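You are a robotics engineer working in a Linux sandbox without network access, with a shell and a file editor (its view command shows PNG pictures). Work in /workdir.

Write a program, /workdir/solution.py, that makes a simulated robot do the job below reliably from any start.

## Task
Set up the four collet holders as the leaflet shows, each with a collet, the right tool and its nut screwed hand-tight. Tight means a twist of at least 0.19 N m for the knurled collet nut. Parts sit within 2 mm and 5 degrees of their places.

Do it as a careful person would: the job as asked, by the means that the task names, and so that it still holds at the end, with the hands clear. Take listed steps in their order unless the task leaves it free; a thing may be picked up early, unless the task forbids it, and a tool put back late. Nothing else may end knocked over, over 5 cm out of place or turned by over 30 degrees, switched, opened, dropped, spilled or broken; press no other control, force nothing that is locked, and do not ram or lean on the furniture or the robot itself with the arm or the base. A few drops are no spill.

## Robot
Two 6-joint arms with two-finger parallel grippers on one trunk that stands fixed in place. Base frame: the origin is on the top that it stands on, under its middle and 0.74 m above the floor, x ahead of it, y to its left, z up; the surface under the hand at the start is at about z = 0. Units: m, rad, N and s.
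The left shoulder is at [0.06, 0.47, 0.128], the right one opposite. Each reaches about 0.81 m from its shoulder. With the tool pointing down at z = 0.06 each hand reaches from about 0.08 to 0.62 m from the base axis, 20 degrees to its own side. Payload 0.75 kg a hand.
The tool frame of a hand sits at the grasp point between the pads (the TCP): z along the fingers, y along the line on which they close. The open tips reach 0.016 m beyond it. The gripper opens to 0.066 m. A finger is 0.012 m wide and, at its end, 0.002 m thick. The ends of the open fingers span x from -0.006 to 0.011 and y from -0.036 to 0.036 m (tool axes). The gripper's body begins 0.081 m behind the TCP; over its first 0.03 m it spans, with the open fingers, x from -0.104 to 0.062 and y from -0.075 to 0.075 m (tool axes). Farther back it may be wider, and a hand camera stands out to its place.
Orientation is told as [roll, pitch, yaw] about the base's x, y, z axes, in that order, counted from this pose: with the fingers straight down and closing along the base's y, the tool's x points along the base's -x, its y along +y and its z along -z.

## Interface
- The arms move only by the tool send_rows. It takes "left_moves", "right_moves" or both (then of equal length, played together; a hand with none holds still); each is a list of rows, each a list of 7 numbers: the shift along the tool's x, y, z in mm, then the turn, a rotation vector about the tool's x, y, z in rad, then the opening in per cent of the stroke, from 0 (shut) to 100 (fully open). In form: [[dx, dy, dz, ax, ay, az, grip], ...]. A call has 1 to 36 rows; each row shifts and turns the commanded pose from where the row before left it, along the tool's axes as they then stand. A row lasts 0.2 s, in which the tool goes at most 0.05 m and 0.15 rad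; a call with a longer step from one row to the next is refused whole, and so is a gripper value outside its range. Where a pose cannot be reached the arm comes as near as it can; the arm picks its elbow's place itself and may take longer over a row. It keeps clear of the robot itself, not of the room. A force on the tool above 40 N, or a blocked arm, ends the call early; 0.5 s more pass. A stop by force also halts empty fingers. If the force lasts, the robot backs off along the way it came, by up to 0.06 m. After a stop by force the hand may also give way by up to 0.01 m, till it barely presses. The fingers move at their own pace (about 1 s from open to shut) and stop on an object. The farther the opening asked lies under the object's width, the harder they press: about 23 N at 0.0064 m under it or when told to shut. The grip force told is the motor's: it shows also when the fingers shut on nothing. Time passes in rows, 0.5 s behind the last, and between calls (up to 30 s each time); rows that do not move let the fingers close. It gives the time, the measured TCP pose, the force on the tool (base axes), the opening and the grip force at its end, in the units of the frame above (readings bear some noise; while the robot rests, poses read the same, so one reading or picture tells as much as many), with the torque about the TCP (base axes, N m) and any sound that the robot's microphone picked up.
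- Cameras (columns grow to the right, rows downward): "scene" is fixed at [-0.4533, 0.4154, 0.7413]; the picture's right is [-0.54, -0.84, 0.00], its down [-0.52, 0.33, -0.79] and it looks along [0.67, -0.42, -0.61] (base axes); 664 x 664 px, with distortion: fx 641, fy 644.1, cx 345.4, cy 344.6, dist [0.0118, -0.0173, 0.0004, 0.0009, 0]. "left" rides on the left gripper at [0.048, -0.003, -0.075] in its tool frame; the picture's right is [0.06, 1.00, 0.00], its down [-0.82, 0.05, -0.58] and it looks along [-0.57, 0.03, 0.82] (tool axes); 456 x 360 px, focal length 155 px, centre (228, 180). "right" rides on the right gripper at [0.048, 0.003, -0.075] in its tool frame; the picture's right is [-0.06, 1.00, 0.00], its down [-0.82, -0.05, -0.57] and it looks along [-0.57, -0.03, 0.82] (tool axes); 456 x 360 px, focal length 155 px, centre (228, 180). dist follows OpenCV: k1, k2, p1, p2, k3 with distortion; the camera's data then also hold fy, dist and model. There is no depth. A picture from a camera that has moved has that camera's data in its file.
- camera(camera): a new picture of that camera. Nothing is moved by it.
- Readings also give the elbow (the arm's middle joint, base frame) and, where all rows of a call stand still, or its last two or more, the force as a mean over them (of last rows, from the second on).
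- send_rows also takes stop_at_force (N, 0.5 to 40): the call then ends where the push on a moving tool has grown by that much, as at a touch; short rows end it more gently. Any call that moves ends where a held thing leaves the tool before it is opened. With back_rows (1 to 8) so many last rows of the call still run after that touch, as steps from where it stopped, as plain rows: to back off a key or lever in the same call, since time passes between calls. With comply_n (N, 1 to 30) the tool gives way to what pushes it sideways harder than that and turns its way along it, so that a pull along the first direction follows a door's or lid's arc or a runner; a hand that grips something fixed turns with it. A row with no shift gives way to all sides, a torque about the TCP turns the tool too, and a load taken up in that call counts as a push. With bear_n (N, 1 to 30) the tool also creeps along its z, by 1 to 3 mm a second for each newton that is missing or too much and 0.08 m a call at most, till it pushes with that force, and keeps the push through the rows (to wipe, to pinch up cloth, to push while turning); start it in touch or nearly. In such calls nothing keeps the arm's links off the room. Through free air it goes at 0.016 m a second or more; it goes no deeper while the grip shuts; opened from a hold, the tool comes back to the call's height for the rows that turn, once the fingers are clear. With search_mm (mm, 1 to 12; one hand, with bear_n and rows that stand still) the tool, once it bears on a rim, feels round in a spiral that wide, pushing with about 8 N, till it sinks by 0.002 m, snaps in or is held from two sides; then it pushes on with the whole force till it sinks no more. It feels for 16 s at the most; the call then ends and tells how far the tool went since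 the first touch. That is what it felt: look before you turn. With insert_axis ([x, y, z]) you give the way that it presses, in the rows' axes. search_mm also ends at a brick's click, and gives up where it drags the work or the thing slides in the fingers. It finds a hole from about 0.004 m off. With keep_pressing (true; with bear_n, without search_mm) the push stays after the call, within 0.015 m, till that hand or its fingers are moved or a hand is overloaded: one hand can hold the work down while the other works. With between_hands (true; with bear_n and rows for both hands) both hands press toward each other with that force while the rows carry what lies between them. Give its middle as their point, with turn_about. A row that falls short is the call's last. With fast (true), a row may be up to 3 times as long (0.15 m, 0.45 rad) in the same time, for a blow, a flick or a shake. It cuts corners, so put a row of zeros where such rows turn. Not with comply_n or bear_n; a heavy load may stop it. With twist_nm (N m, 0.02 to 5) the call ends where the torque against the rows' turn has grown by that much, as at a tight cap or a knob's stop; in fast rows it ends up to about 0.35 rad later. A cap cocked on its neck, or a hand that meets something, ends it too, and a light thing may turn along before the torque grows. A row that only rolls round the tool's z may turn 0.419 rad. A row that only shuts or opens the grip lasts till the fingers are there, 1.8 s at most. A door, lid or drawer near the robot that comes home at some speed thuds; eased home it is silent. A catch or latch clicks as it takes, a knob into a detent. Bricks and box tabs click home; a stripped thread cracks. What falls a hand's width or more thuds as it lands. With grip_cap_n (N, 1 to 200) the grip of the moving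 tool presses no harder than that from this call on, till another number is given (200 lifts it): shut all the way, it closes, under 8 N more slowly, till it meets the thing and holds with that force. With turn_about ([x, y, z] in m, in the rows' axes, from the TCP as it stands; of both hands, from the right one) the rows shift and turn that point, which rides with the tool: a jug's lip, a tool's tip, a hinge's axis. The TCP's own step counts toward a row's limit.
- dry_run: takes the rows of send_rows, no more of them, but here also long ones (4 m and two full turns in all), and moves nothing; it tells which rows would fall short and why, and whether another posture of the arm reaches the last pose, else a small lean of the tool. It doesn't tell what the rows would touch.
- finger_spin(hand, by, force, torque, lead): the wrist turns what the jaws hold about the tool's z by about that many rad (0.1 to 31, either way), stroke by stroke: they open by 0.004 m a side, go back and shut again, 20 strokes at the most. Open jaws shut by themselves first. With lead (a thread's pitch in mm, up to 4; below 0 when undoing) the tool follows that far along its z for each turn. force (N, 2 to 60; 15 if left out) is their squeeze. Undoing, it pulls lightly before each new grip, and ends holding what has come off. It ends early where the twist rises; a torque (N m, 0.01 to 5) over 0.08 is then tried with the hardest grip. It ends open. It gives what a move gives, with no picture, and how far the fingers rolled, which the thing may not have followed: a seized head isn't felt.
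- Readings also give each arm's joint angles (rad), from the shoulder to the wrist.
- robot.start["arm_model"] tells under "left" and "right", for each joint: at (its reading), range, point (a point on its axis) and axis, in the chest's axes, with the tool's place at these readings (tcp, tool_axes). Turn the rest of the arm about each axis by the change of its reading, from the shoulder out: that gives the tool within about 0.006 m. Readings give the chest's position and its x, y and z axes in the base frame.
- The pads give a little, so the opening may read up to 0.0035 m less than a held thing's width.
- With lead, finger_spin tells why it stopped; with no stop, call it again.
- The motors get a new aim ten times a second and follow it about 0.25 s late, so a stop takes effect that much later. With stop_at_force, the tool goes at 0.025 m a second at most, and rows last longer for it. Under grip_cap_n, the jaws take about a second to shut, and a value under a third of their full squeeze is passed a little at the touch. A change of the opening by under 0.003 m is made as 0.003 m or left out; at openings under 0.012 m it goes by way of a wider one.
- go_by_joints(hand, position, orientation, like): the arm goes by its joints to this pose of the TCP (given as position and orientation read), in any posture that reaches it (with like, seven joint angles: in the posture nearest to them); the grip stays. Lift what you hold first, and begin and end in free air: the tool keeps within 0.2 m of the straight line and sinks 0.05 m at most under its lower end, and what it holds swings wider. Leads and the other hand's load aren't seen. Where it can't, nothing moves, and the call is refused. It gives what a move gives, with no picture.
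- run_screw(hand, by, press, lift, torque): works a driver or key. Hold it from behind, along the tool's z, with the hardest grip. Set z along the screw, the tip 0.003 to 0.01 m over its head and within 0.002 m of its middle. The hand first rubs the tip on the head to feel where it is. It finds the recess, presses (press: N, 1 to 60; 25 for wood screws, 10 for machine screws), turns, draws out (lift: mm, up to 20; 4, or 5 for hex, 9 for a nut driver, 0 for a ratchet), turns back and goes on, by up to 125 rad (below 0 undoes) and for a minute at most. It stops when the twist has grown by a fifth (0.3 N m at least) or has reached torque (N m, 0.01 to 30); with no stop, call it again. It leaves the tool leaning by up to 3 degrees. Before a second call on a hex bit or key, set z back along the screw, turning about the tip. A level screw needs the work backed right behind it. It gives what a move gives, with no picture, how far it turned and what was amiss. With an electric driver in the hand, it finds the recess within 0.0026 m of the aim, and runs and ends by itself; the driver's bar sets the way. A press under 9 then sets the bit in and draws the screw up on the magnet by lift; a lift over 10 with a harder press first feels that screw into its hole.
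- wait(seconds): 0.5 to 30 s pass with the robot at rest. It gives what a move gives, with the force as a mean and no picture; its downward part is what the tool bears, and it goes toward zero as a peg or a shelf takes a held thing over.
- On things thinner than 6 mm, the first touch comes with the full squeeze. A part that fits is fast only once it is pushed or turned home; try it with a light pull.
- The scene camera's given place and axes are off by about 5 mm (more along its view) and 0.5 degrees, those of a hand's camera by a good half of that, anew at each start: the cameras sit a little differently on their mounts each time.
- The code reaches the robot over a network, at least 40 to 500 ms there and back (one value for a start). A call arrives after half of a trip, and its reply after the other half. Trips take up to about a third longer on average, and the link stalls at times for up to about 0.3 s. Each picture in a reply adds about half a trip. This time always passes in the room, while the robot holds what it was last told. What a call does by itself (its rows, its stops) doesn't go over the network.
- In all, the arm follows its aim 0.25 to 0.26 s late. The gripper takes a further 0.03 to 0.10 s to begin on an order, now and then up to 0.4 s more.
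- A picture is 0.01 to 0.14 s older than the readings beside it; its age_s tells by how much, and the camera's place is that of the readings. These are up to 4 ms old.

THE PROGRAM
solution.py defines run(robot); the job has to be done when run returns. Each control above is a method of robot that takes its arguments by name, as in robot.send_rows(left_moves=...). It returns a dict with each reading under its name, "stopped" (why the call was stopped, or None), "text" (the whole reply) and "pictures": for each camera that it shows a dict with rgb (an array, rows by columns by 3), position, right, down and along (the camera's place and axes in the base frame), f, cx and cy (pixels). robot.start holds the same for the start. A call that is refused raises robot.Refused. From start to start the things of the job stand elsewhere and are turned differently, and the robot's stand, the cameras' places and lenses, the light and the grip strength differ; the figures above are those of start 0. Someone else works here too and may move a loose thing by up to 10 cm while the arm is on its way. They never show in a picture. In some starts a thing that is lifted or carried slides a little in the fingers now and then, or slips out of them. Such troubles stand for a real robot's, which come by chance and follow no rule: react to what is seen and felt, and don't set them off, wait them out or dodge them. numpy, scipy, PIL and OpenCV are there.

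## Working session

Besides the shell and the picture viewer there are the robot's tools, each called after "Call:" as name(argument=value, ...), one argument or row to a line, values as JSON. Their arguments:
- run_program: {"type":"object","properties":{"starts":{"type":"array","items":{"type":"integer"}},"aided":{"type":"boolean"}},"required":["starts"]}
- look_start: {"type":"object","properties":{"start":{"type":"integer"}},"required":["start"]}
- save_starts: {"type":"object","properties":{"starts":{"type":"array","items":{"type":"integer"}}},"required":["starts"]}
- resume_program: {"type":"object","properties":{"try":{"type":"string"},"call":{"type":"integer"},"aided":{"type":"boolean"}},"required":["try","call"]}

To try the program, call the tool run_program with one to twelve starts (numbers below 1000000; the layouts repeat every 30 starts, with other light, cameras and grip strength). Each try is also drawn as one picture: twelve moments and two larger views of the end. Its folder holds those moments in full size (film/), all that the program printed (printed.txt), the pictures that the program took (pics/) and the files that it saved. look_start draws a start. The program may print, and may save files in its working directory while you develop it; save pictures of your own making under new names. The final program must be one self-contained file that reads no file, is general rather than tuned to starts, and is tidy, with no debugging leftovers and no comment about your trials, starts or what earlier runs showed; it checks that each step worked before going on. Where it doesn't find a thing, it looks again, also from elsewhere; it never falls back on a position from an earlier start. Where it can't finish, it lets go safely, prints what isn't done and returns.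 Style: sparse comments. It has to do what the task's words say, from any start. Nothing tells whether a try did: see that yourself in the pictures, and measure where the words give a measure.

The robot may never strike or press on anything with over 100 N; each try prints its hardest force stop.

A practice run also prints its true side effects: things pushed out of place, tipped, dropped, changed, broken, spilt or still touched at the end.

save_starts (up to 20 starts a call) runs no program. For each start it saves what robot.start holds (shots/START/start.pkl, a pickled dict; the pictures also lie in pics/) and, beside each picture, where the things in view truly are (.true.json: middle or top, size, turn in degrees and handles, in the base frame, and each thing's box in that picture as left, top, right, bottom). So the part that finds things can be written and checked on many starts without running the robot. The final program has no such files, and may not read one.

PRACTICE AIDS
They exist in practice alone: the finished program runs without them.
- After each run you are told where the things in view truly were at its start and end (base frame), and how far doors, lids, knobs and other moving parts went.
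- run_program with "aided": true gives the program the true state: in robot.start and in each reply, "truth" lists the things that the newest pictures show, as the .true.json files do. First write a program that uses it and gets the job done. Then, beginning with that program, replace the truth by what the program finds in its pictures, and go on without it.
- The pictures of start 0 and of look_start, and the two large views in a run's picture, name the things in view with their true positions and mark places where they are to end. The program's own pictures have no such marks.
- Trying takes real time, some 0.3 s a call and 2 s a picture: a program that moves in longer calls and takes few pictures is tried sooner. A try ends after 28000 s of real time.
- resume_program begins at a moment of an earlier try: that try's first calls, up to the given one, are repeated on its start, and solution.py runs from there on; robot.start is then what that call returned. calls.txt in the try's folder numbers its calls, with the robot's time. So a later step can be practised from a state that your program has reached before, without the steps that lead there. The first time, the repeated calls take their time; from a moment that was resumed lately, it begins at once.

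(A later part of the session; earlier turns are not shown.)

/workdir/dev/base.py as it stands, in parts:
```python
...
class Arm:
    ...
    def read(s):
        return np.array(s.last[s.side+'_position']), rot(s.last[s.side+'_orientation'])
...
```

View /workdir/v/a.png

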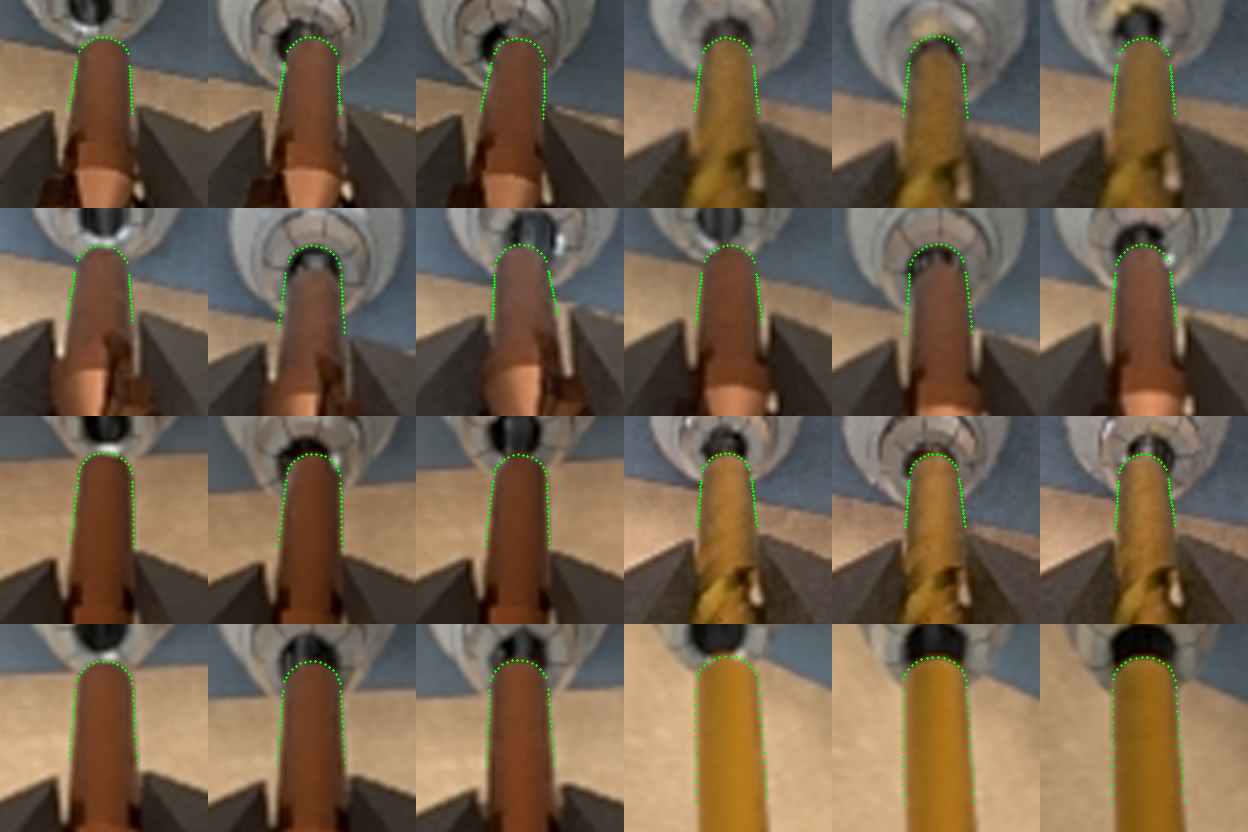

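```bash
cd /workdir && cmp solution.py dev/final_v1.py && echo same && wc -l solution.py && grep -nE "open\(|pickle|np\.load|imread|imwrite|truth|DEV|os\.|json" solution.py; python3 -c "import ast;ast.parse(open('solution.py').read())" && grep -nE "#" solution.py | head -80
```

```text
same
1817 solution.py
602:    layer = np.where(is_open(points), mosaic(pictures, tint, points), -1)
1118:    def is_open(self, places):
1135:        return [places[k] for k in np.argsort(-rating) if room[k] > 0.045 and self.is_open(places[k])][:count]
1141:                    for picture in pictures for place in spots(picture, kind, z) if self.is_open(place)]
18:RACK = (0.0332, 0.160, 0.035)       # half width, half length, height
23:COLLET_BLOCK, TOOL_BLOCK = 0.020, 0.032     # heights
26:WALL = 0.42                         # behind the rack
28:# A part's frame is at the middle of its foot. profile: (radius, height) in mm; hold: where it is gripped;
29:# seat: the height of its foot in a holder; taper: how much it slopes when it lies; colour: relative to the bench.
38:              (0.22, 0.31, 0.52)))                  # for T1 to T4
43:ANY, BRIGHTER, DARKER, WARMER, COLDER = range(5)    # how the outer side of an edge differs
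46:# ---------------------------------------------------------------- geometry
132:# ---------------------------------------------------------------- outlines
133:# An outline has a row for each sample: point (3), tangent (3), weight, contrast.
134:# Tangents run anticlockwise as seen, so that the outer side is on their right.
236:# A finger's inner face (two corners on its far edge, one at the near tip) and its outer edge.
253:# ---------------------------------------------------------------- pictures
409:# ---------------------------------------------------------------- calibration
412:# Expected errors of an arm: joint zeros, foot, link lengths, hand's offset and turn, what is left at one place.
503:# ---------------------------------------------------------------- finding things
590:    shown = 1.0 if kind is NUT else 0.75            # bright flanks mirror the bench
685:# ---------------------------------------------------------------- arms
688:PAD = np.array([2.5, 0, 9]) * MM                    # where parts are held, in the hand's frame
689:PLAY = np.array([2.5, 11, 4.5, 2, 2, 2]) * 0.001    # half of each joint's dead band
690:STICKY = np.array([0.1, 0.08, 0.01, 0.002, 0.002, 0.002])    # how much each joint is spared in small moves
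713:        self.limits[4, 0] = 0.25                    # a straight wrist cannot follow
990:# ---------------------------------------------------------------- the bench
992:FEET = np.array([[0.06, 0.47, 0], [0.06, -0.47, 0]])    # of the arms
993:MAST = Pose(0.08 * UP, turn([0, -0.32, 0])).out(column(0.025, -0.03, 0.45, 0.012))    # the arms avoid it themselves
1067:        self.lifted, self.mistaken = [], []     # parts once taken up, and those that a close look did not bear out
1211:# ---------------------------------------------------------------- planning
1216:# held: the part's pose in the hand; take, put: the hand's poses; stop: its posture if it is set down on the way.
1417:# ---------------------------------------------------------------- looking round
1419:# x, y, z, yaw and lean of the left hand; the right one mirrors them.
1541:# ---------------------------------------------------------------- the job
1544:SNUG, TIGHT = 0.22, 0.36        # twists as read, which holds up to 0.13 N m of the wrist's own friction
```

```bash
cd /workdir && sed -n 1,420p solution.py
```

```text
"""Sets up the four collet holders: collets first, then tools, then nuts, as on the leaflet."""
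from collections import namedtuple
from contextlib import suppress
from copy import copy
from functools import partial
from itertools import permutations, product

import cv2
import numpy as np
from numpy.linalg import norm
from scipy.spatial import cKDTree
from scipy.spatial.transform import Rotation

MM = 0.001
DEG = np.pi / 180
UP = np.array([0.0, 0.0, 1.0])

RACK = (0.0332, 0.160, 0.035)       # half width, half length, height
PITCH = 0.080
FLANGE_R, FLANGE_Z = 0.025, 0.0472
NOSE_R, MOUTH_R, NOSE_Z = 0.0152, 0.0126, 0.0771

COLLET_BLOCK, TOOL_BLOCK = 0.020, 0.032     # heights
BLOCK_HALF, BLOCK_HOLES = 0.0495, np.array(list(product((-0.027, 0.027), (-0.027, 0.027), [0])))
LEAFLET_HALF, LEAFLET_TOP = 0.210, np.array([0.141, 0, 0.265])
WALL = 0.42                         # behind the rack

# A part's frame is at the middle of its foot. profile: (radius, height) in mm; hold: where it is gripped;
# seat: the height of its foot in a holder; taper: how much it slopes when it lies; colour: relative to the bench.
Kind = namedtuple("Kind", "name radius height hold seat profile taper colour")
COLLET = Kind("collet", 0.0125, 0.034, 0.028, 0.055, ((8.7, 0), (12.3, 25), (12.4, 30), (9.5, 34)), 8, None)
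NUT = Kind("nut", 0.021, 0.024, 0.012, 0.068, ((20, 0), (21, 1), (21, 21), (18, 24)), 0, None)
TOOLS = (Kind("silver spot drill", 0.006, 0.072, 0.052, 0.047, ((6, 0), (6, 67), (0.5, 72)), 0, (0.7, 0.81, 1.05)),
         Kind("gold twist drill", 0.006, 0.085, 0.058, 0.047, ((6, 0), (6, 82), (0.5, 85)), 0, (0.67, 0.62, 0.35)),
         Kind("brown countersink", 0.006, 0.073, 0.052, 0.047, ((6, 0), (6, 55), (8, 58), (8, 65), (0.5, 73)), 2,
              (0.5, 0.33, 0.3)),
         Kind("black reamer", 0.006, 0.081, 0.058, 0.047, ((6, 0), (6, 49), (4, 52), (4.8, 64), (4.8, 81)), 0,
              (0.22, 0.31, 0.52)))                  # for T1 to T4
KINDS = (COLLET, *TOOLS, NUT)
BLOCK_COLOUR, BENCH_COLOUR = (0.36, 0.68, 1.29), (1, 1, 1)

UPRIGHT, LYING, INVERTED = range(3)
ANY, BRIGHTER, DARKER, WARMER, COLDER = range(5)    # how the outer side of an edge differs


# ---------------------------------------------------------------- geometry

def turn(vector):
    return cv2.Rodrigues(np.asarray(vector, float))[0]


def turn_of(matrix):
    return Rotation.from_matrix(matrix).as_rotvec()


def unit(vector):
    return vector / (norm(vector, axis=-1, keepdims=True) + 1e-12)


def cross(a, b):
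    return a[..., [1, 2, 0]] * b[..., [2, 0, 1]] - a[..., [2, 0, 1]] * b[..., [1, 2, 0]]


def level(point, z=0.0):
    return np.array([point[0], point[1], z])


def heading(angle):
    return np.array([np.cos(angle), np.sin(angle), 0.0])


def bearing(vector):
    return np.arctan2(vector[1], vector[0])


def wrap(angle):
    return (angle + np.pi) % (2 * np.pi) - np.pi


def within(frame, half_x, half_y, places):
    return (abs(frame.into(places)[..., :2]) < (half_x, half_y)).all(-1)


class Pose:
    def __init__(self, p, R):
        self.p, self.R = np.asarray(p, float), np.asarray(R, float)

    def __matmul__(self, other):
        return Pose(self.out(other.p), self.R @ other.R)

    def out(self, points):
        return points @ self.R.T + self.p

    def into(self, points):
        return (points - self.p) @ self.R

    def inverse(self):
        return Pose(-self.p @ self.R, self.R.T)

    def moved(self, step, pivot=None):
        """Shifted by the step's first three numbers and turned by its last three."""
        R, pivot = turn(step[3:]), self.p if pivot is None else pivot
        return Pose(pivot + R @ (self.p - pivot) + step[:3], R @ self.R)

    def shifted(self, step):
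        return Pose(self.p + step, self.R)

    def step_to(self, other):
        return np.r_[other.p - self.p, turn_of(other.R @ self.R.T)]


def attitude(yaw, lean=0.0):
    """Hand axes with the camera facing along yaw and the fingers swung that way by lean."""
    return turn([0, 0, yaw]) @ turn([0, -lean, 0]) @ np.diag([-1.0, 1.0, -1.0])


def standing(x, y, yaw=0.0, z=0.0):
    return Pose([x, y, z], turn([0, 0, yaw]))


def tilt_of(kind, posture):
    return (0, 90 - kind.taper, 180)[posture] * DEG


def resting(kind, tilt, frame):
    """The pose of a part on the level surface of a frame, with its middle over the origin and tilted along x."""
    R = turn([0, tilt, 0])
    lowest = min(z * np.cos(tilt) - radius * np.sin(tilt) for radius, z in kind.profile) * MM
    return frame @ Pose(-level(R[:, 2] * kind.height / 2, lowest), R)


# ---------------------------------------------------------------- outlines
# An outline has a row for each sample: point (3), tangent (3), weight, contrast.
# Tangents run anticlockwise as seen, so that the outer side is on their right.

def samples(points, tangents, weight, contrast):
    out = np.empty((len(points), 8))
    out[:, :3], out[:, 3:6], out[:, 6], out[:, 7] = points, tangents, weight, contrast
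    return out


def segment(a, b, count, weight=1.0, contrast=ANY):
    a, b = np.asarray(a, float), np.asarray(b, float)
    return samples(a + (b - a) * (np.arange(count)[:, None] + 0.5) / count, unit(b - a), weight, contrast)


def ring(centre, radius, count, weight=1.0, contrast=ANY):
    angle = np.arange(count) * 2 * np.pi / count
    x, y, z = np.cos(angle), np.sin(angle), np.zeros(count)
    return samples(centre + radius * np.c_[x, y, z], np.c_[-y, x, z], weight, contrast)


def facing(outline, eye):
    """Cosine between a level outline's outer side and the way to the eye."""
    return (cross(outline[:, 3:6], UP) * unit(eye - outline[:, :3])).sum(1)


def box_outline(half_x, half_y, height, eye, gap):
    corners = np.array([[half_x, half_y, 0], [-half_x, half_y, 0], [-half_x, -half_y, 0], [half_x, -half_y, 0]])
    lines = []
    for a, b in zip(corners, np.roll(corners, -1, 0)):
        seen = cross(b - a, UP) @ (eye - a) > 0
        count = round(norm(b - a) / gap)
        lines.append(segment(a, b, count, 0.6 * seen, WARMER))
        lines.append(segment(a + height * UP, b + height * UP, count, 1.0 - seen, WARMER))
    return np.vstack(lines)


def hide(outline, eye, posts):
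    """Drops what lies behind upright cylinders, given as (centre, radius, bottom, top)."""
    points = outline[:, :3]
    sight = eye - points
    rise = np.where(abs(sight[:, 2]) < 1e-6, 1e-6, sight[:, 2])
    for centre, radius, bottom, top in posts:
        ends = np.sort(np.clip((np.array([[bottom], [top]]) - points[:, 2]) / rise, 0, 1), 0)
        offset = centre[:2] - points[:, :2]
        t = np.clip((offset * sight[:, :2]).sum(1) / ((sight[:, :2] ** 2).sum(1) + 1e-12), *ends)
        outline[(ends[1] > 0.004) & (norm(t[:, None] * sight[:, :2] - offset, axis=1) < radius), 6] = 0
    return outline


def holder_place(index):
    return np.array([0.0, (1.5 - index) * PITCH, 0.0])


def rack_outline(eye, loads=(None,) * 4):
    """In the rack's frame; loads gives the cylinders that stand on each holder."""
    lines, posts = [box_outline(*RACK, eye, 0.006)], []
    for index, load in enumerate(loads):
        place = holder_place(index)
        lines.append(ring(place + FLANGE_Z * UP, FLANGE_R, 40, 1.0, DARKER))
        lines.append(ring(place + NOSE_Z * UP, NOSE_R, 32, 0.7, DARKER))
        lines.append(ring(place + NOSE_Z * UP, MOUTH_R, 32, 0.0 if load else 1.0, BRIGHTER))
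        posts += [(place, FLANGE_R + MM, RACK[2], FLANGE_Z), (place, NOSE_R + MM, FLANGE_Z, NOSE_Z)]
        posts += [(place, *cylinder) for cylinder in load or ()]
    return hide(np.vstack(lines), eye, posts)


def block_outline(height, eye):
    radius = 0.0068 if height == TOOL_BLOCK else 0.0112
    holes = [ring(hole + height * UP, radius, 16, 0.3, BRIGHTER) for hole in BLOCK_HOLES]
    return np.vstack([box_outline(BLOCK_HALF, BLOCK_HALF, height, eye, 0.004), *holes])


def part_outline(kind, posture, eye):
    """Of a standing collet or nut, in a frame on the surface under it."""
    top, upright = kind.height * UP, posture == UPRIGHT
    if kind is COLLET:
        shoulder = ring(top - 3 * MM * upright * UP, (12.4 if upright else 8.7) * MM, 32, 0.5)
        shoulder[:, 6] *= facing(shoulder, eye) > -0.45
        return np.vstack([ring(top - MM * upright * UP, 6.1 * MM, 24, 1.0, BRIGHTER), shoulder])
    rim, foot = ring(top - 2 * MM * UP, 20.7 * MM, 48, 1.0, BRIGHTER), ring(MM * UP, 20.7 * MM, 48, 0.3, BRIGHTER)
    rim[:, 6] *= np.where(facing(rim, eye) < 0, 1, 0.3)
    foot[:, 6] *= facing(foot, eye) > 0.1
    return np.vstack([ring(top, (10 if upright else 15.5) * MM, 28), rim, foot])


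def column(radius, bottom, top, gap=0.005):
    """Points on the wall of an upright cylinder."""
    circle = ring(np.zeros(3), radius, max(6, int(2 * np.pi * radius / gap)))[:, :3]
    return np.vstack([circle + z * UP for z in np.linspace(bottom, top, int((top - bottom) / gap) + 2)])


def sheet(corner, across, along, gap):
    """Points on a parallelogram."""
    u, v = np.meshgrid(*(np.linspace(0, 1, int(norm(side) / gap) + 2) for side in (across, along)))
    return corner + np.outer(u, across) + np.outer(v, along)


def box(half_x, half_y, height):
    """Points on the top and along the foot of a box."""
    top = sheet([-half_x, -half_y, height], [2 * half_x, 0, 0], [0, 2 * half_y, 0], 0.004)
    return np.vstack([top, box_outline(half_x, half_y, 0, UP, 0.004)[:, :3]])


# A finger's inner face (two corners on its far edge, one at the near tip) and its outer edge.
FINGER = np.array([[-9.3, 0, -40], [-0.6, 0, 16], [7, 0, 16], [7, 10.2, 16], [15.6, 28.3, -26]]) * MM


def finger_corners(width, side):
    return (FINGER + [0, width / 2, 0]) * [1, side, 1]


def finger_outline(width):
    lines = []
    for side in (1, -1):
        root, far, near, edge, back = finger_corners(width, side)
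        for a, b, count in (((root + 2 * far) / 3, far, 14), (far, near, 8), (edge, (edge + back) / 2, 20)):
            lines.append(segment(*[a, b][::-side], count, 1.0, BRIGHTER))
    return np.vstack(lines)


# ---------------------------------------------------------------- pictures

def lookup(image, pixels):
    flat = pixels.reshape(-1, 2).astype(np.float32)
    count = len(flat)
    flat = np.resize(flat, (count // 1024 + 1, 1024, 2))
    values = cv2.remap(image, flat, None, cv2.INTER_LINEAR)
    return values.reshape(-1, *image.shape[2:])[:count].reshape(*pixels.shape[:-1], *image.shape[2:])


class Picture:
    """A hand camera's picture, with its colours taken relative to the bench top."""

    def __init__(self, data, width):
        self.f, self.centre = data["f"], np.array([data["cx"], data["cy"]]) - 0.5
        self.width = width
        rgb = cv2.GaussianBlur(data["rgb"].astype(np.float32), (0, 0), 0.5) + 4
        wood = (rgb[..., 0] > 1.3 * rgb[..., 2]) & (rgb[..., 0] > rgb[..., 1]) & (rgb[..., 1] > 70)
        self.colour = rgb / (np.median(rgb[wood], 0) if wood.sum() > 500 else np.float32([200, 155, 110]))
        self.light = self.colour.mean(2)
        self.cold = (self.colour[..., 2] - self.colour[..., 0]) / (self.colour[..., 2] + self.colour[..., 0])
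        self.free = np.zeros(rgb.shape[:2], np.float32)
        self.free[2:-2, 2:-2] = 1
        self.pose = None

    def pixels(self, points):
        return points[..., :2] / np.maximum(points[..., 2:], 0.005) * self.f + self.centre

    def project(self, points):
        return self.pixels(self.pose.into(points))

    def mask_fingers(self, mount):
        mask = np.zeros(self.free.shape, np.uint8)
        for side in (1, -1):
            root, far, near, edge, back = self.pixels(mount.into(finger_corners(self.width, side)))
            root = far + 4 * (root - far)
            tip = (near + edge) / 2 - [0, 2]
            rim = [self.centre[0] + side * 400, back[1] - 14 + side * 400 * mount.R[0, 0]]
            shape = np.array([root, far, near, tip, edge, back, back - [0, 6], rim, [rim[0], root[1]]])
            cv2.fillPoly(mask, [np.round(shape * 16).astype(np.int32)], 1, shift=4)
        self.free[cv2.dilate(mask, np.ones((5, 5), np.uint8)) > 0] = 0

    def cover(self, points):
        """Marks what is hidden by the hull of some points, given in camera axes."""
        pixels = np.round(self.pixels(points[points[:, 2] > 0.02])).astype(np.int32)
        if len(pixels):
            cv2.fillConvexPoly(self.free, cv2.convexHull(pixels), 0)

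    def sample(self, image, points):
        """The image's values at some places, and whether these are in view."""
        pixels = self.project(points)
        return lookup(image, pixels), lookup(self.free, pixels) > 0.99

    def steepness(self, points):
        """The sine of the angle from which some places are seen, or 0 where any is out of view."""
        return unit(self.pose.p - points.mean(0))[2] * self.sample(self.light, points)[1].all()

    def trace(self, outline, frame):
        """Pixels and outward normals of an outline whose frame is given in camera axes."""
        points = frame.out(outline[:, :3])
        pixels = self.pixels(points)
        along = unit(self.pixels(points + 1e-4 * outline[:, 3:6] @ frame.R.T) - pixels)
        return pixels, np.c_[-along[:, 1], along[:, 0]]

    def contrast(self, pixels, normals, kind, reach):
        step = lookup(self.colour, pixels + reach * normals) - lookup(self.colour, pixels - reach * normals)
        lighter, warmer = step.sum(-1), step[..., 0] - step[..., 2]
        right = np.choose(kind.astype(int), [1.0, lighter, -lighter, warmer, -warmer]) > 0
        return np.sqrt((step ** 2).sum(-1) / 3) * right * (lookup(self.free, pixels) > 0.99)

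    def edges(self, pixels, normals, kind, window):
        """Distance along each normal to the likeliest edge, and that edge's clearness."""
        offsets = np.arange(-2.5 * window - 0.5, 2.5 * window + 0.6, 0.25)
        profile = self.contrast(pixels[:, None] + offsets[:, None] * normals[:, None], normals[:, None],
                                kind[:, None], 0.6)
        before, middle, after = profile[:, :-2], profile[:, 1:-1], profile[:, 2:]
        peaks = middle * ((middle >= before) & (middle > after) & (before > 0) & (after > 0))
        best = (np.minimum(peaks, 0.3) * np.exp(-0.5 * (offsets[1:-1] / window) ** 2)).argmax(1)
        a, b, c, peak = (values[np.arange(len(best)), best] for values in (before, middle, after, peaks))
        shift = np.clip((a - c) / (2 * (a - 2 * b + c) - 1e-9), -0.5, 0.5)
        return offsets[best + 1] + 0.25 * shift, np.clip((peak - 0.025) / 0.1, 0, 1)


class Fit:
    """Fits model(x) -> (outline, its frame in camera axes) to a picture; x starts at 0 with covariance prior."""

    def __init__(self, picture, model, prior, tries=3, noise=1.0):
        self.picture, self.model, self.noise = picture, model, noise
        self.prior = np.diag(np.square(prior)) if np.ndim(prior) == 1 else prior
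        results = [self.refine(x) for x in self.seeds(tries)]
        _, self.score, self.seen, self.x, self.information = max(results, key=lambda result: result[0])

    def linearise(self, x):
        outline, frame = self.model(x)
        pixels, normals = self.picture.trace(outline, frame)
        slopes = []
        for step in np.eye(len(x)) * 1e-5:
            other, frame = self.model(x + step)
            slopes.append((self.picture.pixels(frame.out(other[:, :3])) - pixels) * 1e5)
        keep = (outline[:, 6] > 0) & (abs(pixels - self.picture.centre) < self.picture.centre + 15).all(1)
        return outline[keep], pixels[keep], normals[keep], np.stack(slopes, -1)[keep]

    def seeds(self, count):
        """Best places on a grid over the three directions in which the outline is least certain."""
        start = np.zeros(len(self.prior))
        outline, pixels, normals, slopes = self.linearise(start)
        if len(outline) < 8:
            return [start]
        root = np.linalg.cholesky(self.prior)
        across = np.einsum("ni,nij->nj", normals, slopes) @ root
        _, spans, modes = np.linalg.svd(across / np.sqrt(len(across)), full_matrices=False)
        spans, modes = spans[:3], modes[:3]
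        gap = max(0.8, (np.prod(np.maximum(5.5 * spans, 1)) / 3000) ** (1 / len(spans)))
        axes = [np.arange(-n, n + 1) * gap / max(span, 1e-9) for span in spans for n in [int(2.8 * span / gap)]]
        grid = np.stack(np.meshgrid(*axes), -1).reshape(-1, len(axes))
        grid = grid[norm(grid, axis=1) < 3.3]
        places = grid @ modes @ root.T
        some = slice(None, None, len(outline) // 160 + 1)
        moved = pixels[some] + np.einsum("nij,kj->kni", slopes[some], places)
        strength = self.picture.contrast(moved, normals[some], outline[some, 7], max(1.0, 0.7 * gap))
        score = np.minimum(strength, 0.3) @ outline[some, 6] * (1 - 0.01 * (grid ** 2).sum(1))
        chosen = []
        while len(chosen) < count and score.max() > 0:
            best = score.argmax()
            chosen.append(places[best])
            score[norm((grid - grid[best]) * spans, axis=1) < 1.9 * gap] = 0
        return chosen or [start]

    def refine(self, x):
        stiffness = np.linalg.inv(self.prior)
        for window in (2.2, 1.8, 1.4, 1.1, 0.9, 0.8):
            outline, pixels, normals, slopes = self.linearise(x)
            if len(outline) < 8:
                return -np.inf, 0.0, 0.0, x, 0 * stiffness
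            miss, clear = self.picture.edges(pixels, normals, outline[:, 7], window)
            across = np.einsum("ni,nij->nj", normals, slopes)
            step = np.zeros(len(x))
            for _ in range(3):
                weight = outline[:, 6] * clear / (1 + ((miss - across @ step) / (0.7 * window)) ** 2)
                information = across.T @ (across * weight[:, None]) / self.noise ** 2
                step = np.linalg.solve(information + stiffness,
                                       across.T @ (weight * miss) / self.noise ** 2 - stiffness @ x)
            x = x + step
        seen = outline[:, 6] @ (lookup(self.picture.free, pixels) > 0.99)
        support = outline[:, 6] @ (clear * np.exp(-0.5 * ((miss - across @ step) / 0.7) ** 2))
        return support - 0.5 * x @ stiffness @ x, support / (seen + 1e-9), seen, x, information

    def spread(self):
        return np.sqrt(np.diag(np.linalg.inv(self.information + np.linalg.inv(self.prior))))


def given_pose(data):
    axes = np.c_[data["right"], data["down"], data["along"]]
    return Pose(data["position"], Rotation.from_matrix(axes).as_matrix())


# ---------------------------------------------------------------- calibration

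JOINTS = [0, 1, 3, 4, 5, 6]
# Expected errors of an arm: joint zeros, foot, link lengths, hand's offset and turn, what is left at one place.
ARM_ERRORS = np.r_[np.array([1, 1.5, 1.5, 3, 3, 3]) * DEG, [6 * MM] * 3, [3 * MM] * 2, [2 * MM] * 3, [0.5 * DEG] * 3,
                   [1 * MM] * 3, [0.25 * DEG] * 3]


def skew(v):
    return np.array([[0, -v[2], v[1]], [v[2], 0, -v[0]], [-v[1], v[0], 0]])
```

```bash
cd /workdir && sed -n 420,990p solution.py
```

```text
class Chain:
    """An arm's kinematics, as read or with given errors."""

    def __init__(self, start, side):
        model, chest = start["arm_model"][side], np.array(start["chest position"])
        self.zero = np.array(model["at"])[JOINTS]
        self.range = np.array(model["range"])[JOINTS]
        self.points = np.array(model["point"])[JOINTS] + chest
        self.axes = unit(np.array(model["axis"], float)[JOINTS])
        self.tool = Pose(model["tcp"] + chest, Rotation.from_matrix(np.transpose(model["tool_axes"])).as_matrix())

    def forward(self, q, error=np.zeros(len(ARM_ERRORS))):
        """The hand's pose, its slopes by the errors (the first six are also those by the joints), and the joints."""
        link, points, axes = Pose(np.zeros(3), np.eye(3)), np.empty((6, 3)), np.empty((6, 3))
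        for i, angle in enumerate(q + error[:6] - self.zero):
            points[i], axes[i] = link.out(self.points[i]), link.R @ self.axes[i]
            R = turn(self.axes[i] * angle)
            link = link @ Pose(self.points[i] - R @ self.points[i], R)
        hand = link @ self.tool
        slopes = np.zeros((6, len(error)))
        slopes[:, :6] = np.c_[cross(axes, hand.p - points), axes].T
        slopes[:3, 6:9] = np.eye(3)
        slopes[:3, 9:11] = unit(points[[2, 4]] - points[[1, 2]]).T
        slopes[:3, 11:14] = slopes[3:, 14:17] = hand.R
        slopes[:, 17:] = np.eye(6)
        return hand.moved(slopes[:, 6:] @ error[6:]), slopes, points

    def inverse(self, goal, q, error=np.zeros(len(ARM_ERRORS))):
        """Joint angles for a pose, or None where it is out of reach."""
        for _ in range(25):
            hand, slopes, _ = self.forward(q, error)
            miss, J = hand.step_to(goal), slopes[:, :6]
            if abs(miss).max() < 2e-6:
                return q
            step = np.linalg.solve(J.T @ J + 1e-6 * np.eye(6), J.T @ miss)
            q = q + step * min(1, 0.5 / abs(step).max())
        return None


class Calibration:
    """Kalman filter over the rack's place and both arms' errors, fed by sightings of the rack."""

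    def __init__(self):
        count = len(ARM_ERRORS)
        self.parts = {"left": slice(3, 3 + count), "right": slice(3 + count, 3 + 2 * count)}
        self.x = np.r_[0.3, np.zeros(2 + 2 * count)]
        self.P = np.diag(np.r_[0.3, 0.3, 1.0, ARM_ERRORS, ARM_ERRORS] ** 2)
        self.seen_from = {}

    def rack(self):
        return standing(*self.x[:3])

    def error(self, side):
        return self.x[self.parts[side]]

    def wander(self, side, hand):
        """Forgets the part of the error that belongs to the place of the last sighting."""
        step = self.seen_from.get(side, hand).step_to(hand)
        kept = np.exp(-0.02 - norm(step[:3]) / 0.15 - norm(step[3:]))
        local = np.arange(-6, 0) + self.parts[side].stop
        self.x[local] *= kept
        self.P[local] *= kept
        self.P[:, local] *= kept
        self.P[local, local] += (1 - kept ** 2) * ARM_ERRORS[-6:] ** 2
        self.seen_from[side] = hand

    def sight(self, side, hand, slopes):
        """How the rack seems to shift and turn, seen from the hand, with each state."""
        lever = np.eye(6)
        lever[:3, 3:] = skew(hand.p - self.rack().p)
        H = np.zeros((6, len(self.x)))
        H[[0, 1, 5], [0, 1, 2]] = 1
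        H[:, self.parts[side]] = -lever @ slopes
        return H

    def update(self, H, surprise, noise):
        gain = np.linalg.solve(H @ self.P @ H.T + noise, H @ self.P).T
        self.x = self.x + gain @ surprise
        rest = np.eye(len(self.x)) - gain @ H
        self.P = rest @ self.P @ rest.T + gain @ noise @ gain.T


# ---------------------------------------------------------------- finding things

def lattice(centre, half, gap):
    """A level square of points; rows run along x, columns along y."""
    steps = np.arange(-round(half / gap), round(half / gap) + 1) * gap
    return centre + np.stack(np.broadcast_arrays(steps[:, None], steps, 0), -1)


def mosaic(pictures, feature, points):
    """A feature's mean over the pictures that show each point, else 0."""
    total, count = 0, 1e-3
    for picture in pictures:
        values, seen = picture.sample(feature(picture).astype(np.float32), points)
        weight = seen * unit(picture.pose.p - points)[..., 2] ** 3
        total, count = total + values * weight, count + weight
    return total / count


def match(image, template):
    return cv2.filter2D(image.astype(np.float32), -1, template.astype(np.float32), borderType=cv2.BORDER_CONSTANT)


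def best_match(points, layers, templates, half, yaws):
    """Score and frame where templates(x, y), one for each layer, agree best with the layers."""
    cells = lattice(np.zeros(3), half, points[1, 0, 0] - points[0, 0, 0])
    best = (-np.inf, None)
    for yaw in yaws:
        patterns = templates(*(cells @ turn([0, 0, yaw]))[..., :2].transpose(2, 0, 1))
        score = sum(map(match, layers, patterns)) / sum(abs(pattern).sum() for pattern in patterns)
        if score.max() > best[0]:
            best = (score.max(), standing(*points.reshape(-1, 3)[score.argmax(), :2], yaw))
    return best


def steel(picture):
    return (picture.cold > 0.12) & (picture.cold < 0.5)


def guess_rack(picture):
    """The likeliest frame of the rack: a grey-blue bar with four bright holders on it."""
    def templates(x, y):
        inside = (abs(x) < RACK[0]) & (abs(y) < RACK[1])
        around = (abs(x) < RACK[0] + 0.025) & (abs(y) < RACK[1] + 0.025) & ~inside
        holders = np.hypot(x, abs(abs(y) - PITCH) - PITCH / 2) < 0.022
        return inside - 0.7 * around, 2.0 * holders - 0.8 * inside

    points = lattice([0.3, 0, RACK[2]], 0.38, 0.004)
    bar = mosaic([picture], lambda view: steel(view) * 2 - 1, points)
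    shine = mosaic([picture], lambda view: steel(view) * np.clip(4 * view.light - 3, -1, 1), points + 0.02 * UP)
    return best_match(points, (bar, shine), templates, 0.2, np.arange(-45, 46, 3) * DEG)[1]


def guess_leaflet(pictures):
    """The frame of the leaflet's lower edge, where white paper meets the bench; x points behind it."""
    def templates(x, y):
        paper = (x > 0) & (x < 0.02) & (abs(y) < LEAFLET_HALF)
        bench = (abs(x + 0.005) < 0.015) & (abs(y) < LEAFLET_HALF + 0.04) & ~paper
        return [paper - 0.7 * bench]

    def white(view):
        return steel(view) * np.clip(4 * view.light - 3, 0, 1) * 2 - 1

    points = lattice([0.35, 0, 0], 0.5, 0.005)
    score, frame = best_match(points, [mosaic(pictures, white, points)], templates, 0.26, np.arange(-50, 51, 2) * DEG)
    return frame if score > 0.4 else None


def guess_blocks(pictures):
    """Frames of the blue squares."""
    def templates(x, y):
        reach = np.maximum(abs(x), abs(y))
        return [1.5 * (reach < BLOCK_HALF) - 0.5 * (reach < BLOCK_HALF + 0.02)]

    points = lattice([0.25, 0, 0.026], 0.6, 0.004)
    blue, found = mosaic(pictures, lambda view: (view.cold > 0.47) * 2 - 1, points), []
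    for _ in range(2):
        score, frame = best_match(points, [blue], templates, 0.1, np.arange(-45, 45, 5) * DEG)
        if score > 0.3:
            found.append(frame)
            blue[norm(points - frame.p, axis=-1) < 0.085] = -1
    return found


def guess_lying(pictures, kind, is_open, centre, half, gap):
    """Score and frame of the likeliest place where a part lies on the bench; x runs from its foot to its top."""
    radii, heights = np.transpose(kind.profile) * MM
    warm = kind in TOOLS and kind.colour[0] > kind.colour[2]
    shown = 1.0 if kind is NUT else 0.75            # bright flanks mirror the bench

    def templates(x, y):
        beyond = np.maximum(abs(y) - shown * np.interp(x + kind.height / 2, heights, radii), abs(x) - kind.height / 2)
        inside = np.clip(0.5 - beyond / gap, 0, 1)
        around = (1 - inside) * (beyond < 0.008)
        return [inside / inside.sum() - around / around.sum()]

    def tint(view):
        return np.clip((-view.cold if warm else view.cold) / 0.06 - 1.5, -1, 1)

    points = lattice(level(centre, 1.3 * kind.radius), half, gap)
    layer = np.where(is_open(points), mosaic(pictures, tint, points), -1)
    yaws = np.arange(0, 2 * np.pi, 50 * gap)
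    return best_match(points, [layer], templates, kind.height / 2 + kind.radius + 0.008, yaws)


def tip_ahead(picture, kind, frame):
    """Whether a lying tool's tip is along the frame's x: the flutes make that half uneven and narrower."""
    count = round(kind.height / 2 / MM) - 4
    strip = frame.out(lattice(np.zeros(3), count * MM, MM)[:, count - 7:count + 8])
    shades = cv2.blur(np.log(picture.sample(picture.colour, strip[:, 3:-3])[0]), (1, 3))
    change = ((shades[3:] - shades[:-3]) ** 2).mean((1, 2))
    width = np.minimum(abs(picture.sample(picture.cold, strip)[0]), 0.2).sum(1)
    return change[count + 2:].mean() / change[:count - 4].mean() > (width[-17:].sum() / width[:17].sum()) ** 4


def bore_is_wide(picture, frame):
    """Whether a standing nut has its threaded end up, where it has no top face round the hole."""
    inner, outer = (np.log(picture.sample(picture.colour, frame.out(ring(NUT.height * UP, radius, 24)[:, :3]))[0])
                    for radius in (0.0127, 0.017))
    return norm(inner - outer, axis=1).mean() > 0.6


def tip_colour(pictures, hole):
    """The colour of what stands in a hole of the tool block, or None where no picture shows it from above."""
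    points = level(hole) + column(0.003, 0.062, 0.074, 0.003)
    views = [picture.sample(picture.colour, points) for picture in pictures if unit(picture.pose.p - hole)[2] > 0.8]
    colours = [colour for colour, seen in views if seen.all()]
    return np.median(np.vstack(colours), 0) if colours else None


def colour_gap(colour, other):
    ratio = np.log(colour / other)
    return np.hypot(2 * norm(ratio - ratio.mean()), ratio.mean())


def spots(picture, kind, z):
    """Places on a level where a round thing as large as the kind stands out."""
    gap = 0.002
    points = lattice(level(picture.pose.p, z), min(0.32, 1.3 * picture.pose.p[2]), gap)
    feature = np.clip(np.minimum(picture.cold - 0.02, 0.5 - picture.cold) / 0.1, 0, 1)
    if kind is NUT:
        feature = np.maximum(feature, np.clip((0.35 - picture.light) / 0.15, 0, 1) * (picture.cold < 0.45))
    values, seen = picture.sample(feature.astype(np.float32), points)
    values = np.where(seen, values, 0.5)
    cells = lattice(np.zeros(3), kind.radius + 0.018, gap)
    reach = norm(cells, axis=-1)
    core = (reach < 0.9 * kind.radius) & (reach > 0.45 * kind.radius)
    belt = (reach > kind.radius + 0.007) & (reach < kind.radius + 0.017)
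    sector = np.round(np.arctan2(cells[..., 0], cells[..., 1]) / (np.pi / 4)) % 8
    around = np.sort([match(values, part / part.sum()) for part in (belt & (sector == k) for k in range(8))], 0)
    strength = match(values * seen, core / core.sum()) - around[1:4].mean(0) - 0.25 * around[4:].mean(0)
    peaks = (strength > 0.5) & (strength == cv2.dilate(strength, np.ones((13, 13), np.uint8)))
    peaks[:16] = peaks[-16:] = peaks[:, :16] = peaks[:, -16:] = False
    return points[peaks]


SLIDES = np.arange(-4, 32, 0.25) * MM
ACROSS, ALONG = np.meshgrid(np.linspace(-1, 1, 11), np.linspace(-1, 1.4, 13))


def tip_patches(picture, kind, seen, slides):
    """Log colours round the tip of a tool whose pose is given in camera axes, with the tool slid down."""
    centres = seen.out((kind.height - 0.7 * kind.radius - slides[:, None, None, None]) * UP)
    rays = unit(centres)
    up = unit(seen.R[:, 2] - rays * (rays @ seen.R[:, 2])[..., None])
    points = centres + kind.radius * (ACROSS[..., None] * cross(rays, up) + ALONG[..., None] * up)
    return np.log(lookup(picture.colour, picture.pixels(points)) + 0.03)


def likeness(tip, patches):
    """How much each patch is like a tool's tip, in colour and in its edges."""
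    def correlation(a, b):
        return unit(b.reshape(len(b), -1)) @ unit(a.ravel())

    change = (patches - tip)[:, np.hypot(ACROSS, np.maximum(ALONG, 0)) < 0.85]
    shading = np.clip(np.median(change, 1, keepdims=True).mean(-1, keepdims=True), -0.3, 0.3)
    unlike = sum(np.minimum(abs(change - offset).mean(-1), 0.4).mean(-1) for offset in (0, shading))
    a, b = np.diff(tip, axis=0)[:, 1:-1], np.diff(patches, axis=1)[:, :, 1:-1]
    c, d = (np.minimum(norm(edges, axis=-1), 0.3) for edges in (a, b))
    return (0.45 * correlation(a.clip(-0.25, 0.25), b.clip(-0.25, 0.25))
            + 0.3 * correlation(c - c.mean(), d - d.mean((1, 2), keepdims=True)) - unlike)


# ---------------------------------------------------------------- arms

STROKE, TIP = 0.066, 0.016
PAD = np.array([2.5, 0, 9]) * MM                    # where parts are held, in the hand's frame
PLAY = np.array([2.5, 11, 4.5, 2, 2, 2]) * 0.001    # half of each joint's dead band
STICKY = np.array([0.1, 0.08, 0.01, 0.002, 0.002, 0.002])    # how much each joint is spared in small moves
REACH, WRIST = 0.592, 0.200


class Trouble(Exception):
    """A step did not work."""


def straight(a, b, gap=0.036):
    step = a.step_to(b)
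    count = int(max(norm(step[:3]) / gap, norm(step[3:]) / 0.125)) + 1
    return [a.moved(step * (k + 1) / count) for k in range(count)]


class Arm:
    """Moves one hand to true poses, allowing for the arm's errors and the play in its joints."""

    def __init__(self, robot, side, calibration):
        self.robot, self.side, self.calibration = robot, side, calibration
        self.sign = 1 if side == "left" else -1
        self.chain = Chain(robot.start, side)
        self.shoulder = self.chain.points[1]
        self.limits = self.chain.range + [0.03, -0.03]
        self.limits[4, 0] = 0.25                    # a straight wrist cannot follow
        self.screwing = np.sign(self.chain.axes[5] @ self.chain.tool.R[:, 2]) * np.eye(6)[5]
        self.note(robot.start)
        self.aim, self.slack, self.opening = self.q, np.zeros(6), self.width
        self.given_mount = self.chain.forward(self.q)[0].inverse() @ given_pose(robot.start["pictures"][side])
        self.mount, self.mount_fits = self.given_mount, []
        self.part = self.gripped = self.tip = None
        self.slide = 0.0

    def note(self, reply):
        self.q = np.array(reply[self.side + "_joint angles"])[JOINTS]
        self.width = reply[self.side + "_gripper_width"]
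        self.lift = reply[self.side + "_ft_force"][2]
        self.twist = reply[self.side + "_wrist_torque"][2]

    @property
    def pose(self):
        return self.chain.forward(self.q, self.calibration.error(self.side))[0]

    @property
    def wrist(self):
        """The last joint's angle, which grows as the hand screws in."""
        return self.q @ self.screwing

    @property
    def held(self):
        """The held part's pose in the hand."""
        return self.gripped @ standing(0, 0, z=-self.slide)

    @property
    def point(self):
        """The held part's foot, or else the pads, in the hand's frame."""
        return self.held.p if self.part else PAD

    def holds(self):
        return self.part is not None and self.width > 0.005

    def polar(self, hand):
        """A pose as bearing and distance from the shoulder, height, and yaw from that bearing, roll and pitch."""
        out = hand.p - self.shoulder
        yaw, roll, pitch = Rotation.from_matrix(hand.R @ attitude(0)).as_euler("ZXY")
        return np.array([bearing(out), norm(out[:2]), hand.p[2], wrap(yaw - bearing(out)), roll, pitch])

    def from_polar(self, angle, distance, z, yaw, roll, pitch):
        R = turn([0, 0, angle + yaw]) @ turn([roll, 0, 0]) @ attitude(0, -pitch)
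        return Pose(level(self.shoulder, z) + distance * heading(angle), R)

    def headroom(self, hand):
        """How far the hand could rise from a pose before the arm is stretched out."""
        wrist = hand.p - WRIST * hand.R[:, 2] - self.shoulder
        spare = REACH ** 2 - wrist[0] ** 2 - wrist[1] ** 2
        return np.sqrt(spare) - wrist[2] if spare > 0 else -1.0

    def above(self, hand, height):
        return hand.shifted(min(height, self.headroom(hand)) * UP)

    def joints_along(self, poses):
        path, q = [], self.q
        for pose in poses:
            q = self.chain.inverse(pose, q, self.calibration.error(self.side))
            if q is None or (q < self.limits[:, 0]).any() or (q > self.limits[:, 1]).any():
                return None
            path.append(q)
        return path

    def commands(self, path):
        """Joint commands for a path, each with the side of the dead band that it leans on."""
        sag, slack, commands = self.aim - self.q - self.slack, self.slack, []
        for before, q in zip([self.q] + path, path):
            slack = np.clip(slack + 6 * (q - before), -PLAY, PLAY)
            commands.append((q + sag + slack, slack))
        return commands

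    def rows(self, aims):
        hands = [self.chain.forward(aim)[0] for aim in [self.aim] + aims]
        steps = [a.inverse() @ b for a, b in zip(hands, hands[1:])]
        grip = min(100.0, 100 * self.opening / STROKE)
        return [[*(step.p / MM).tolist(), *turn_of(step.R).tolist(), grip] for step in steps]

    def can_follow(self, poses):
        path = self.joints_along(poses)
        if path is None:
            return False
        aims = [aim for aim, _ in self.commands(path)][::-(len(path) // 30 + 1)][::-1]
        try:
            return "every row is in reach" in self.robot.dry_run(**{self.side + "_moves": self.rows(aims)})
        except self.robot.Refused:
            return False

    def can_reach(self, goal, rise):
        """Whether the hand can come down to a pose from that far above it, whatever lies between."""
        a, b = self.polar(self.pose), self.polar(goal.shifted(rise * UP))
        poses = [self.from_polar(*(a + (b - a) * share)) for share in np.linspace(0.1, 1, 10)]
        poses = [self.above(pose, np.clip(0.2 - pose.p[2], 0, 0.15)) for pose in poses]
        return self.can_follow(poses + straight(poses[-1], goal, 0.05))

    def send(self, rows, aim, slack):
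        try:
            reply = self.robot.send_rows(**{self.side + "_moves": rows})
        except self.robot.Refused as refusal:
            raise Trouble(f"a move was refused: {refusal}") from refusal
        self.note(reply)
        self.aim, self.slack = aim, slack
        lag = self.chain.forward(self.q)[0].step_to(self.chain.forward(aim)[0])
        if reply["stopped"] or norm(lag[:3]) > 0.04 or norm(lag[3:]) > 0.15:
            self.aim, self.slack = self.q, np.zeros(6)
            raise Trouble(reply["stopped"] or "the arm fell short")
        if self.part and not self.holds():
            raise Trouble(f"the {self.part.kind.name} slipped out")

    def play(self, commands):
        for first in range(0, len(commands), 36):
            some = commands[first:first + 36]
            self.send(self.rows([aim for aim, _ in some]), *some[-1])

    def follow(self, poses):
        path = self.joints_along(poses)
        if path is None:
            raise Trouble("a pose is out of reach")
        self.play(self.commands(path))

    def move(self, goal, gap=0.02):
        self.follow(straight(self.pose, goal, gap))

    def rise(self, height, gap=0.02):
        self.move(self.pose.shifted(min(height, self.headroom(self.pose) + 0.01) * UP), gap)

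    def miss(self, goal):
        hand = self.pose
        return np.r_[goal.out(self.point) - hand.out(self.point), turn_of(goal.R @ hand.R.T)]

    def nudge(self, goal):
        """A small move, made mostly by the elbow and wrist, as the shoulder sticks and jumps."""
        hand, slopes, _ = self.chain.forward(self.q, self.calibration.error(self.side))
        J, weight = slopes[:, :6], np.array([1, 1, 0.5, 0.05, 0.05, 0.05])
        J[:3] += cross(J[3:].T, hand.R @ self.point).T
        step = np.linalg.lstsq(np.vstack([J * weight[:, None], np.diag(STICKY)]),
                               np.r_[self.miss(goal) * weight, np.zeros(6)], rcond=None)[0]
        self.play(self.commands([self.q + step]))

    def settle(self, goal, within=0.7 * MM):
        for _ in range(6):
            miss = self.miss(goal)
            if norm(miss[:3]) > 5 * MM or norm(miss[3:]) > 1.5 * DEG:
                self.move(goal, 0.012)
            elif norm(miss[:3] * [1, 1, 0.4]) > within:
                self.nudge(goal)
            else:
                break

    def lower(self, over, mouth, end):
        """Lowers the point along over(height), gently near the mouth, to the end or a touch; gives its height."""
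        z, push = self.pose.out(self.point)[2], 0.0
        while z > end + 1.5 * MM:
            step = min(z - end, 0.003 if abs(z - mouth - MM) < 0.007 else np.clip(z - mouth - 0.005, 0.008, 0.012))
            goal = over(z - step) if z > mouth + MM else self.pose.shifted(-step * UP)
            if step < 0.004:
                self.nudge(goal)
            else:
                self.move(goal, 0.02 if z > mouth else 0.004)
            before, z = z, self.pose.out(self.point)[2]
            push = max(0.0, push + step - (before - z))
            if push > (0.004 if self.lift > 7.5 else 0.010 if before - z < 0.4 * step else 0.018):
                self.move(self.pose.shifted(0.5 * push * UP))
                break
        return z

    def roll(self, angle, sink=0.0):
        """Turns the wrist alone; screwing in is positive."""
        count = int(abs(angle) / 0.41) + 1
        hand = self.chain.forward(self.aim)[0] @ Pose(sink * UP, turn(angle * UP))
        aim = self.chain.inverse(hand, self.aim + angle * self.screwing)
        row = [0, 0, sink / MM / count, 0, 0, angle / count, 100 * self.opening / STROKE]
        self.send([[float(value) for value in row]] * count, self.aim if aim is None else aim, self.slack)

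    def grip(self, opening):
        self.opening = opening
        self.play([(self.aim, self.slack)])

    def shuts_on(self, kind):
        """Shuts the fingers and tells whether they meet something as thick as a kind of part."""
        self.grip(0)
        return abs(self.width - 2 * kind.radius + MM) < 4.5 * MM

    def strain(self, enough):
        """Twists what is gripped in small steps; gives the highest twist."""
        peak = 0.0
        for _ in range(7):
            self.roll(0.035)
            peak = max(peak, self.twist)
            if peak >= enough:
                break
        return peak

    def take(self, part, planned, picture):
        """Notes how a part sits in the fingers that have just shut on it, which centre it between them."""
        seen = self.pose.inverse() @ part.pose
        at = planned.into(PAD)[2]
        R = turn(cross(planned.R[:, 2], unit(seen.R[:, 2] * [1, 0, 1]))) @ planned.R
        self.part, self.gripped, self.slide = part, Pose(seen.out(at * UP) * [1, 0, 1] - at * R[:, 2], R), 0.0
        if part.kind in TOOLS:
            self.tip = tip_patches(picture, part.kind, self.mount.inverse() @ self.gripped, np.zeros(1))[0]

    def release(self, opening, rise=0.0):
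        self.part = None
        self.grip(opening)
        if rise:
            self.rise(rise)

    def check_hold(self, picture):
        """Measures how far a tool or an upright nut has slid down in the fingers."""
        kind, seen, slide = self.part.kind, self.mount.inverse() @ self.gripped, self.slide
        if kind in TOOLS:
            score = likeness(self.tip, tip_patches(picture, kind, seen, SLIDES))
            slide = SLIDES[(score + 0.08 * (abs(SLIDES - slide) < 2 * MM)).argmax()]
        elif kind is NUT and self.part.posture == UPRIGHT:
            def model(x):
                frame = seen @ standing(0, 0, z=-self.slide - x[0])
                return part_outline(NUT, UPRIGHT, frame.inverse().p), frame

            fit = Fit(picture, model, [6 * MM])
            slide += fit.x[0] * (fit.score > 0.45)
        if abs(slide - self.slide) > 2 * MM:
            self.slide = slide

    def look(self):
        picture = Picture(self.robot.camera(camera=self.side)["pictures"][self.side], self.width)
        if self.width > 0.06 and len(self.mount_fits) < 5:
            fit = Fit(picture, lambda x: (finger_outline(self.width), self.given_mount.moved(x).inverse()),
                      [2 * MM] * 3 + [0.25 * DEG] * 3, noise=0.5)
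            if fit.score > 0.6:
                self.mount_fits.append(fit.x)
                self.mount = self.given_mount.moved(np.median(self.mount_fits, 0))
        picture.mask_fingers(self.mount)
        picture.arm, picture.q = self, self.q
        self.calibration.wander(self.side, self.pose)
        self.place(picture)
        return picture

    def place(self, picture):
        """Gives a picture its pose by the present calibration; returns how that shifts the rack in it."""
        hand, slopes, _ = self.chain.forward(picture.q, self.calibration.error(self.side))
        picture.pose = hand @ self.mount
        return self.calibration.sight(self.side, hand, slopes)

    def sight_rack(self, picture, loads, tries=3):
        """Improves the calibration from the rack in a picture; tells whether it was seen well."""
        H = self.place(picture)
        rack, camera, prior = self.calibration.rack(), picture.pose.inverse(), H @ self.calibration.P @ H.T

        def model(x):
            frame = camera @ rack.moved(x)
            return rack_outline(frame.inverse().p, loads), frame

        fit = Fit(picture, model, prior, tries)
        if fit.score < 0.4 or fit.seen < 50:
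            return False
        spread = np.linalg.inv(fit.information + np.eye(6))
        self.calibration.update(H, fit.x + spread @ np.linalg.solve(prior, fit.x), 4 * spread)
        self.place(picture)
        return True

    def find_rack(self, picture, loads):
        state, guess = self.calibration, guess_rack(picture)
        kept, yaw = (state.x.copy(), state.P.copy()), bearing(guess.R[:, 0])
        if state.P[0, 0] > 0.05 ** 2:
            state.x[:3] = guess.p[0], guess.p[1], yaw
        across = np.zeros((3, 6))
        across[:2, :3], across[2, 5] = np.linalg.svd([guess.p - picture.pose.p])[2][1:], 1
        state.update(across @ self.place(picture), across @ state.rack().step_to(guess),
                     np.diag([0.008, 0.008, 2.5 * DEG]) ** 2)
        if self.sight_rack(picture, loads, tries=8):
            return True
        state.x, state.P = kept
        return False


# ---------------------------------------------------------------- the bench
```

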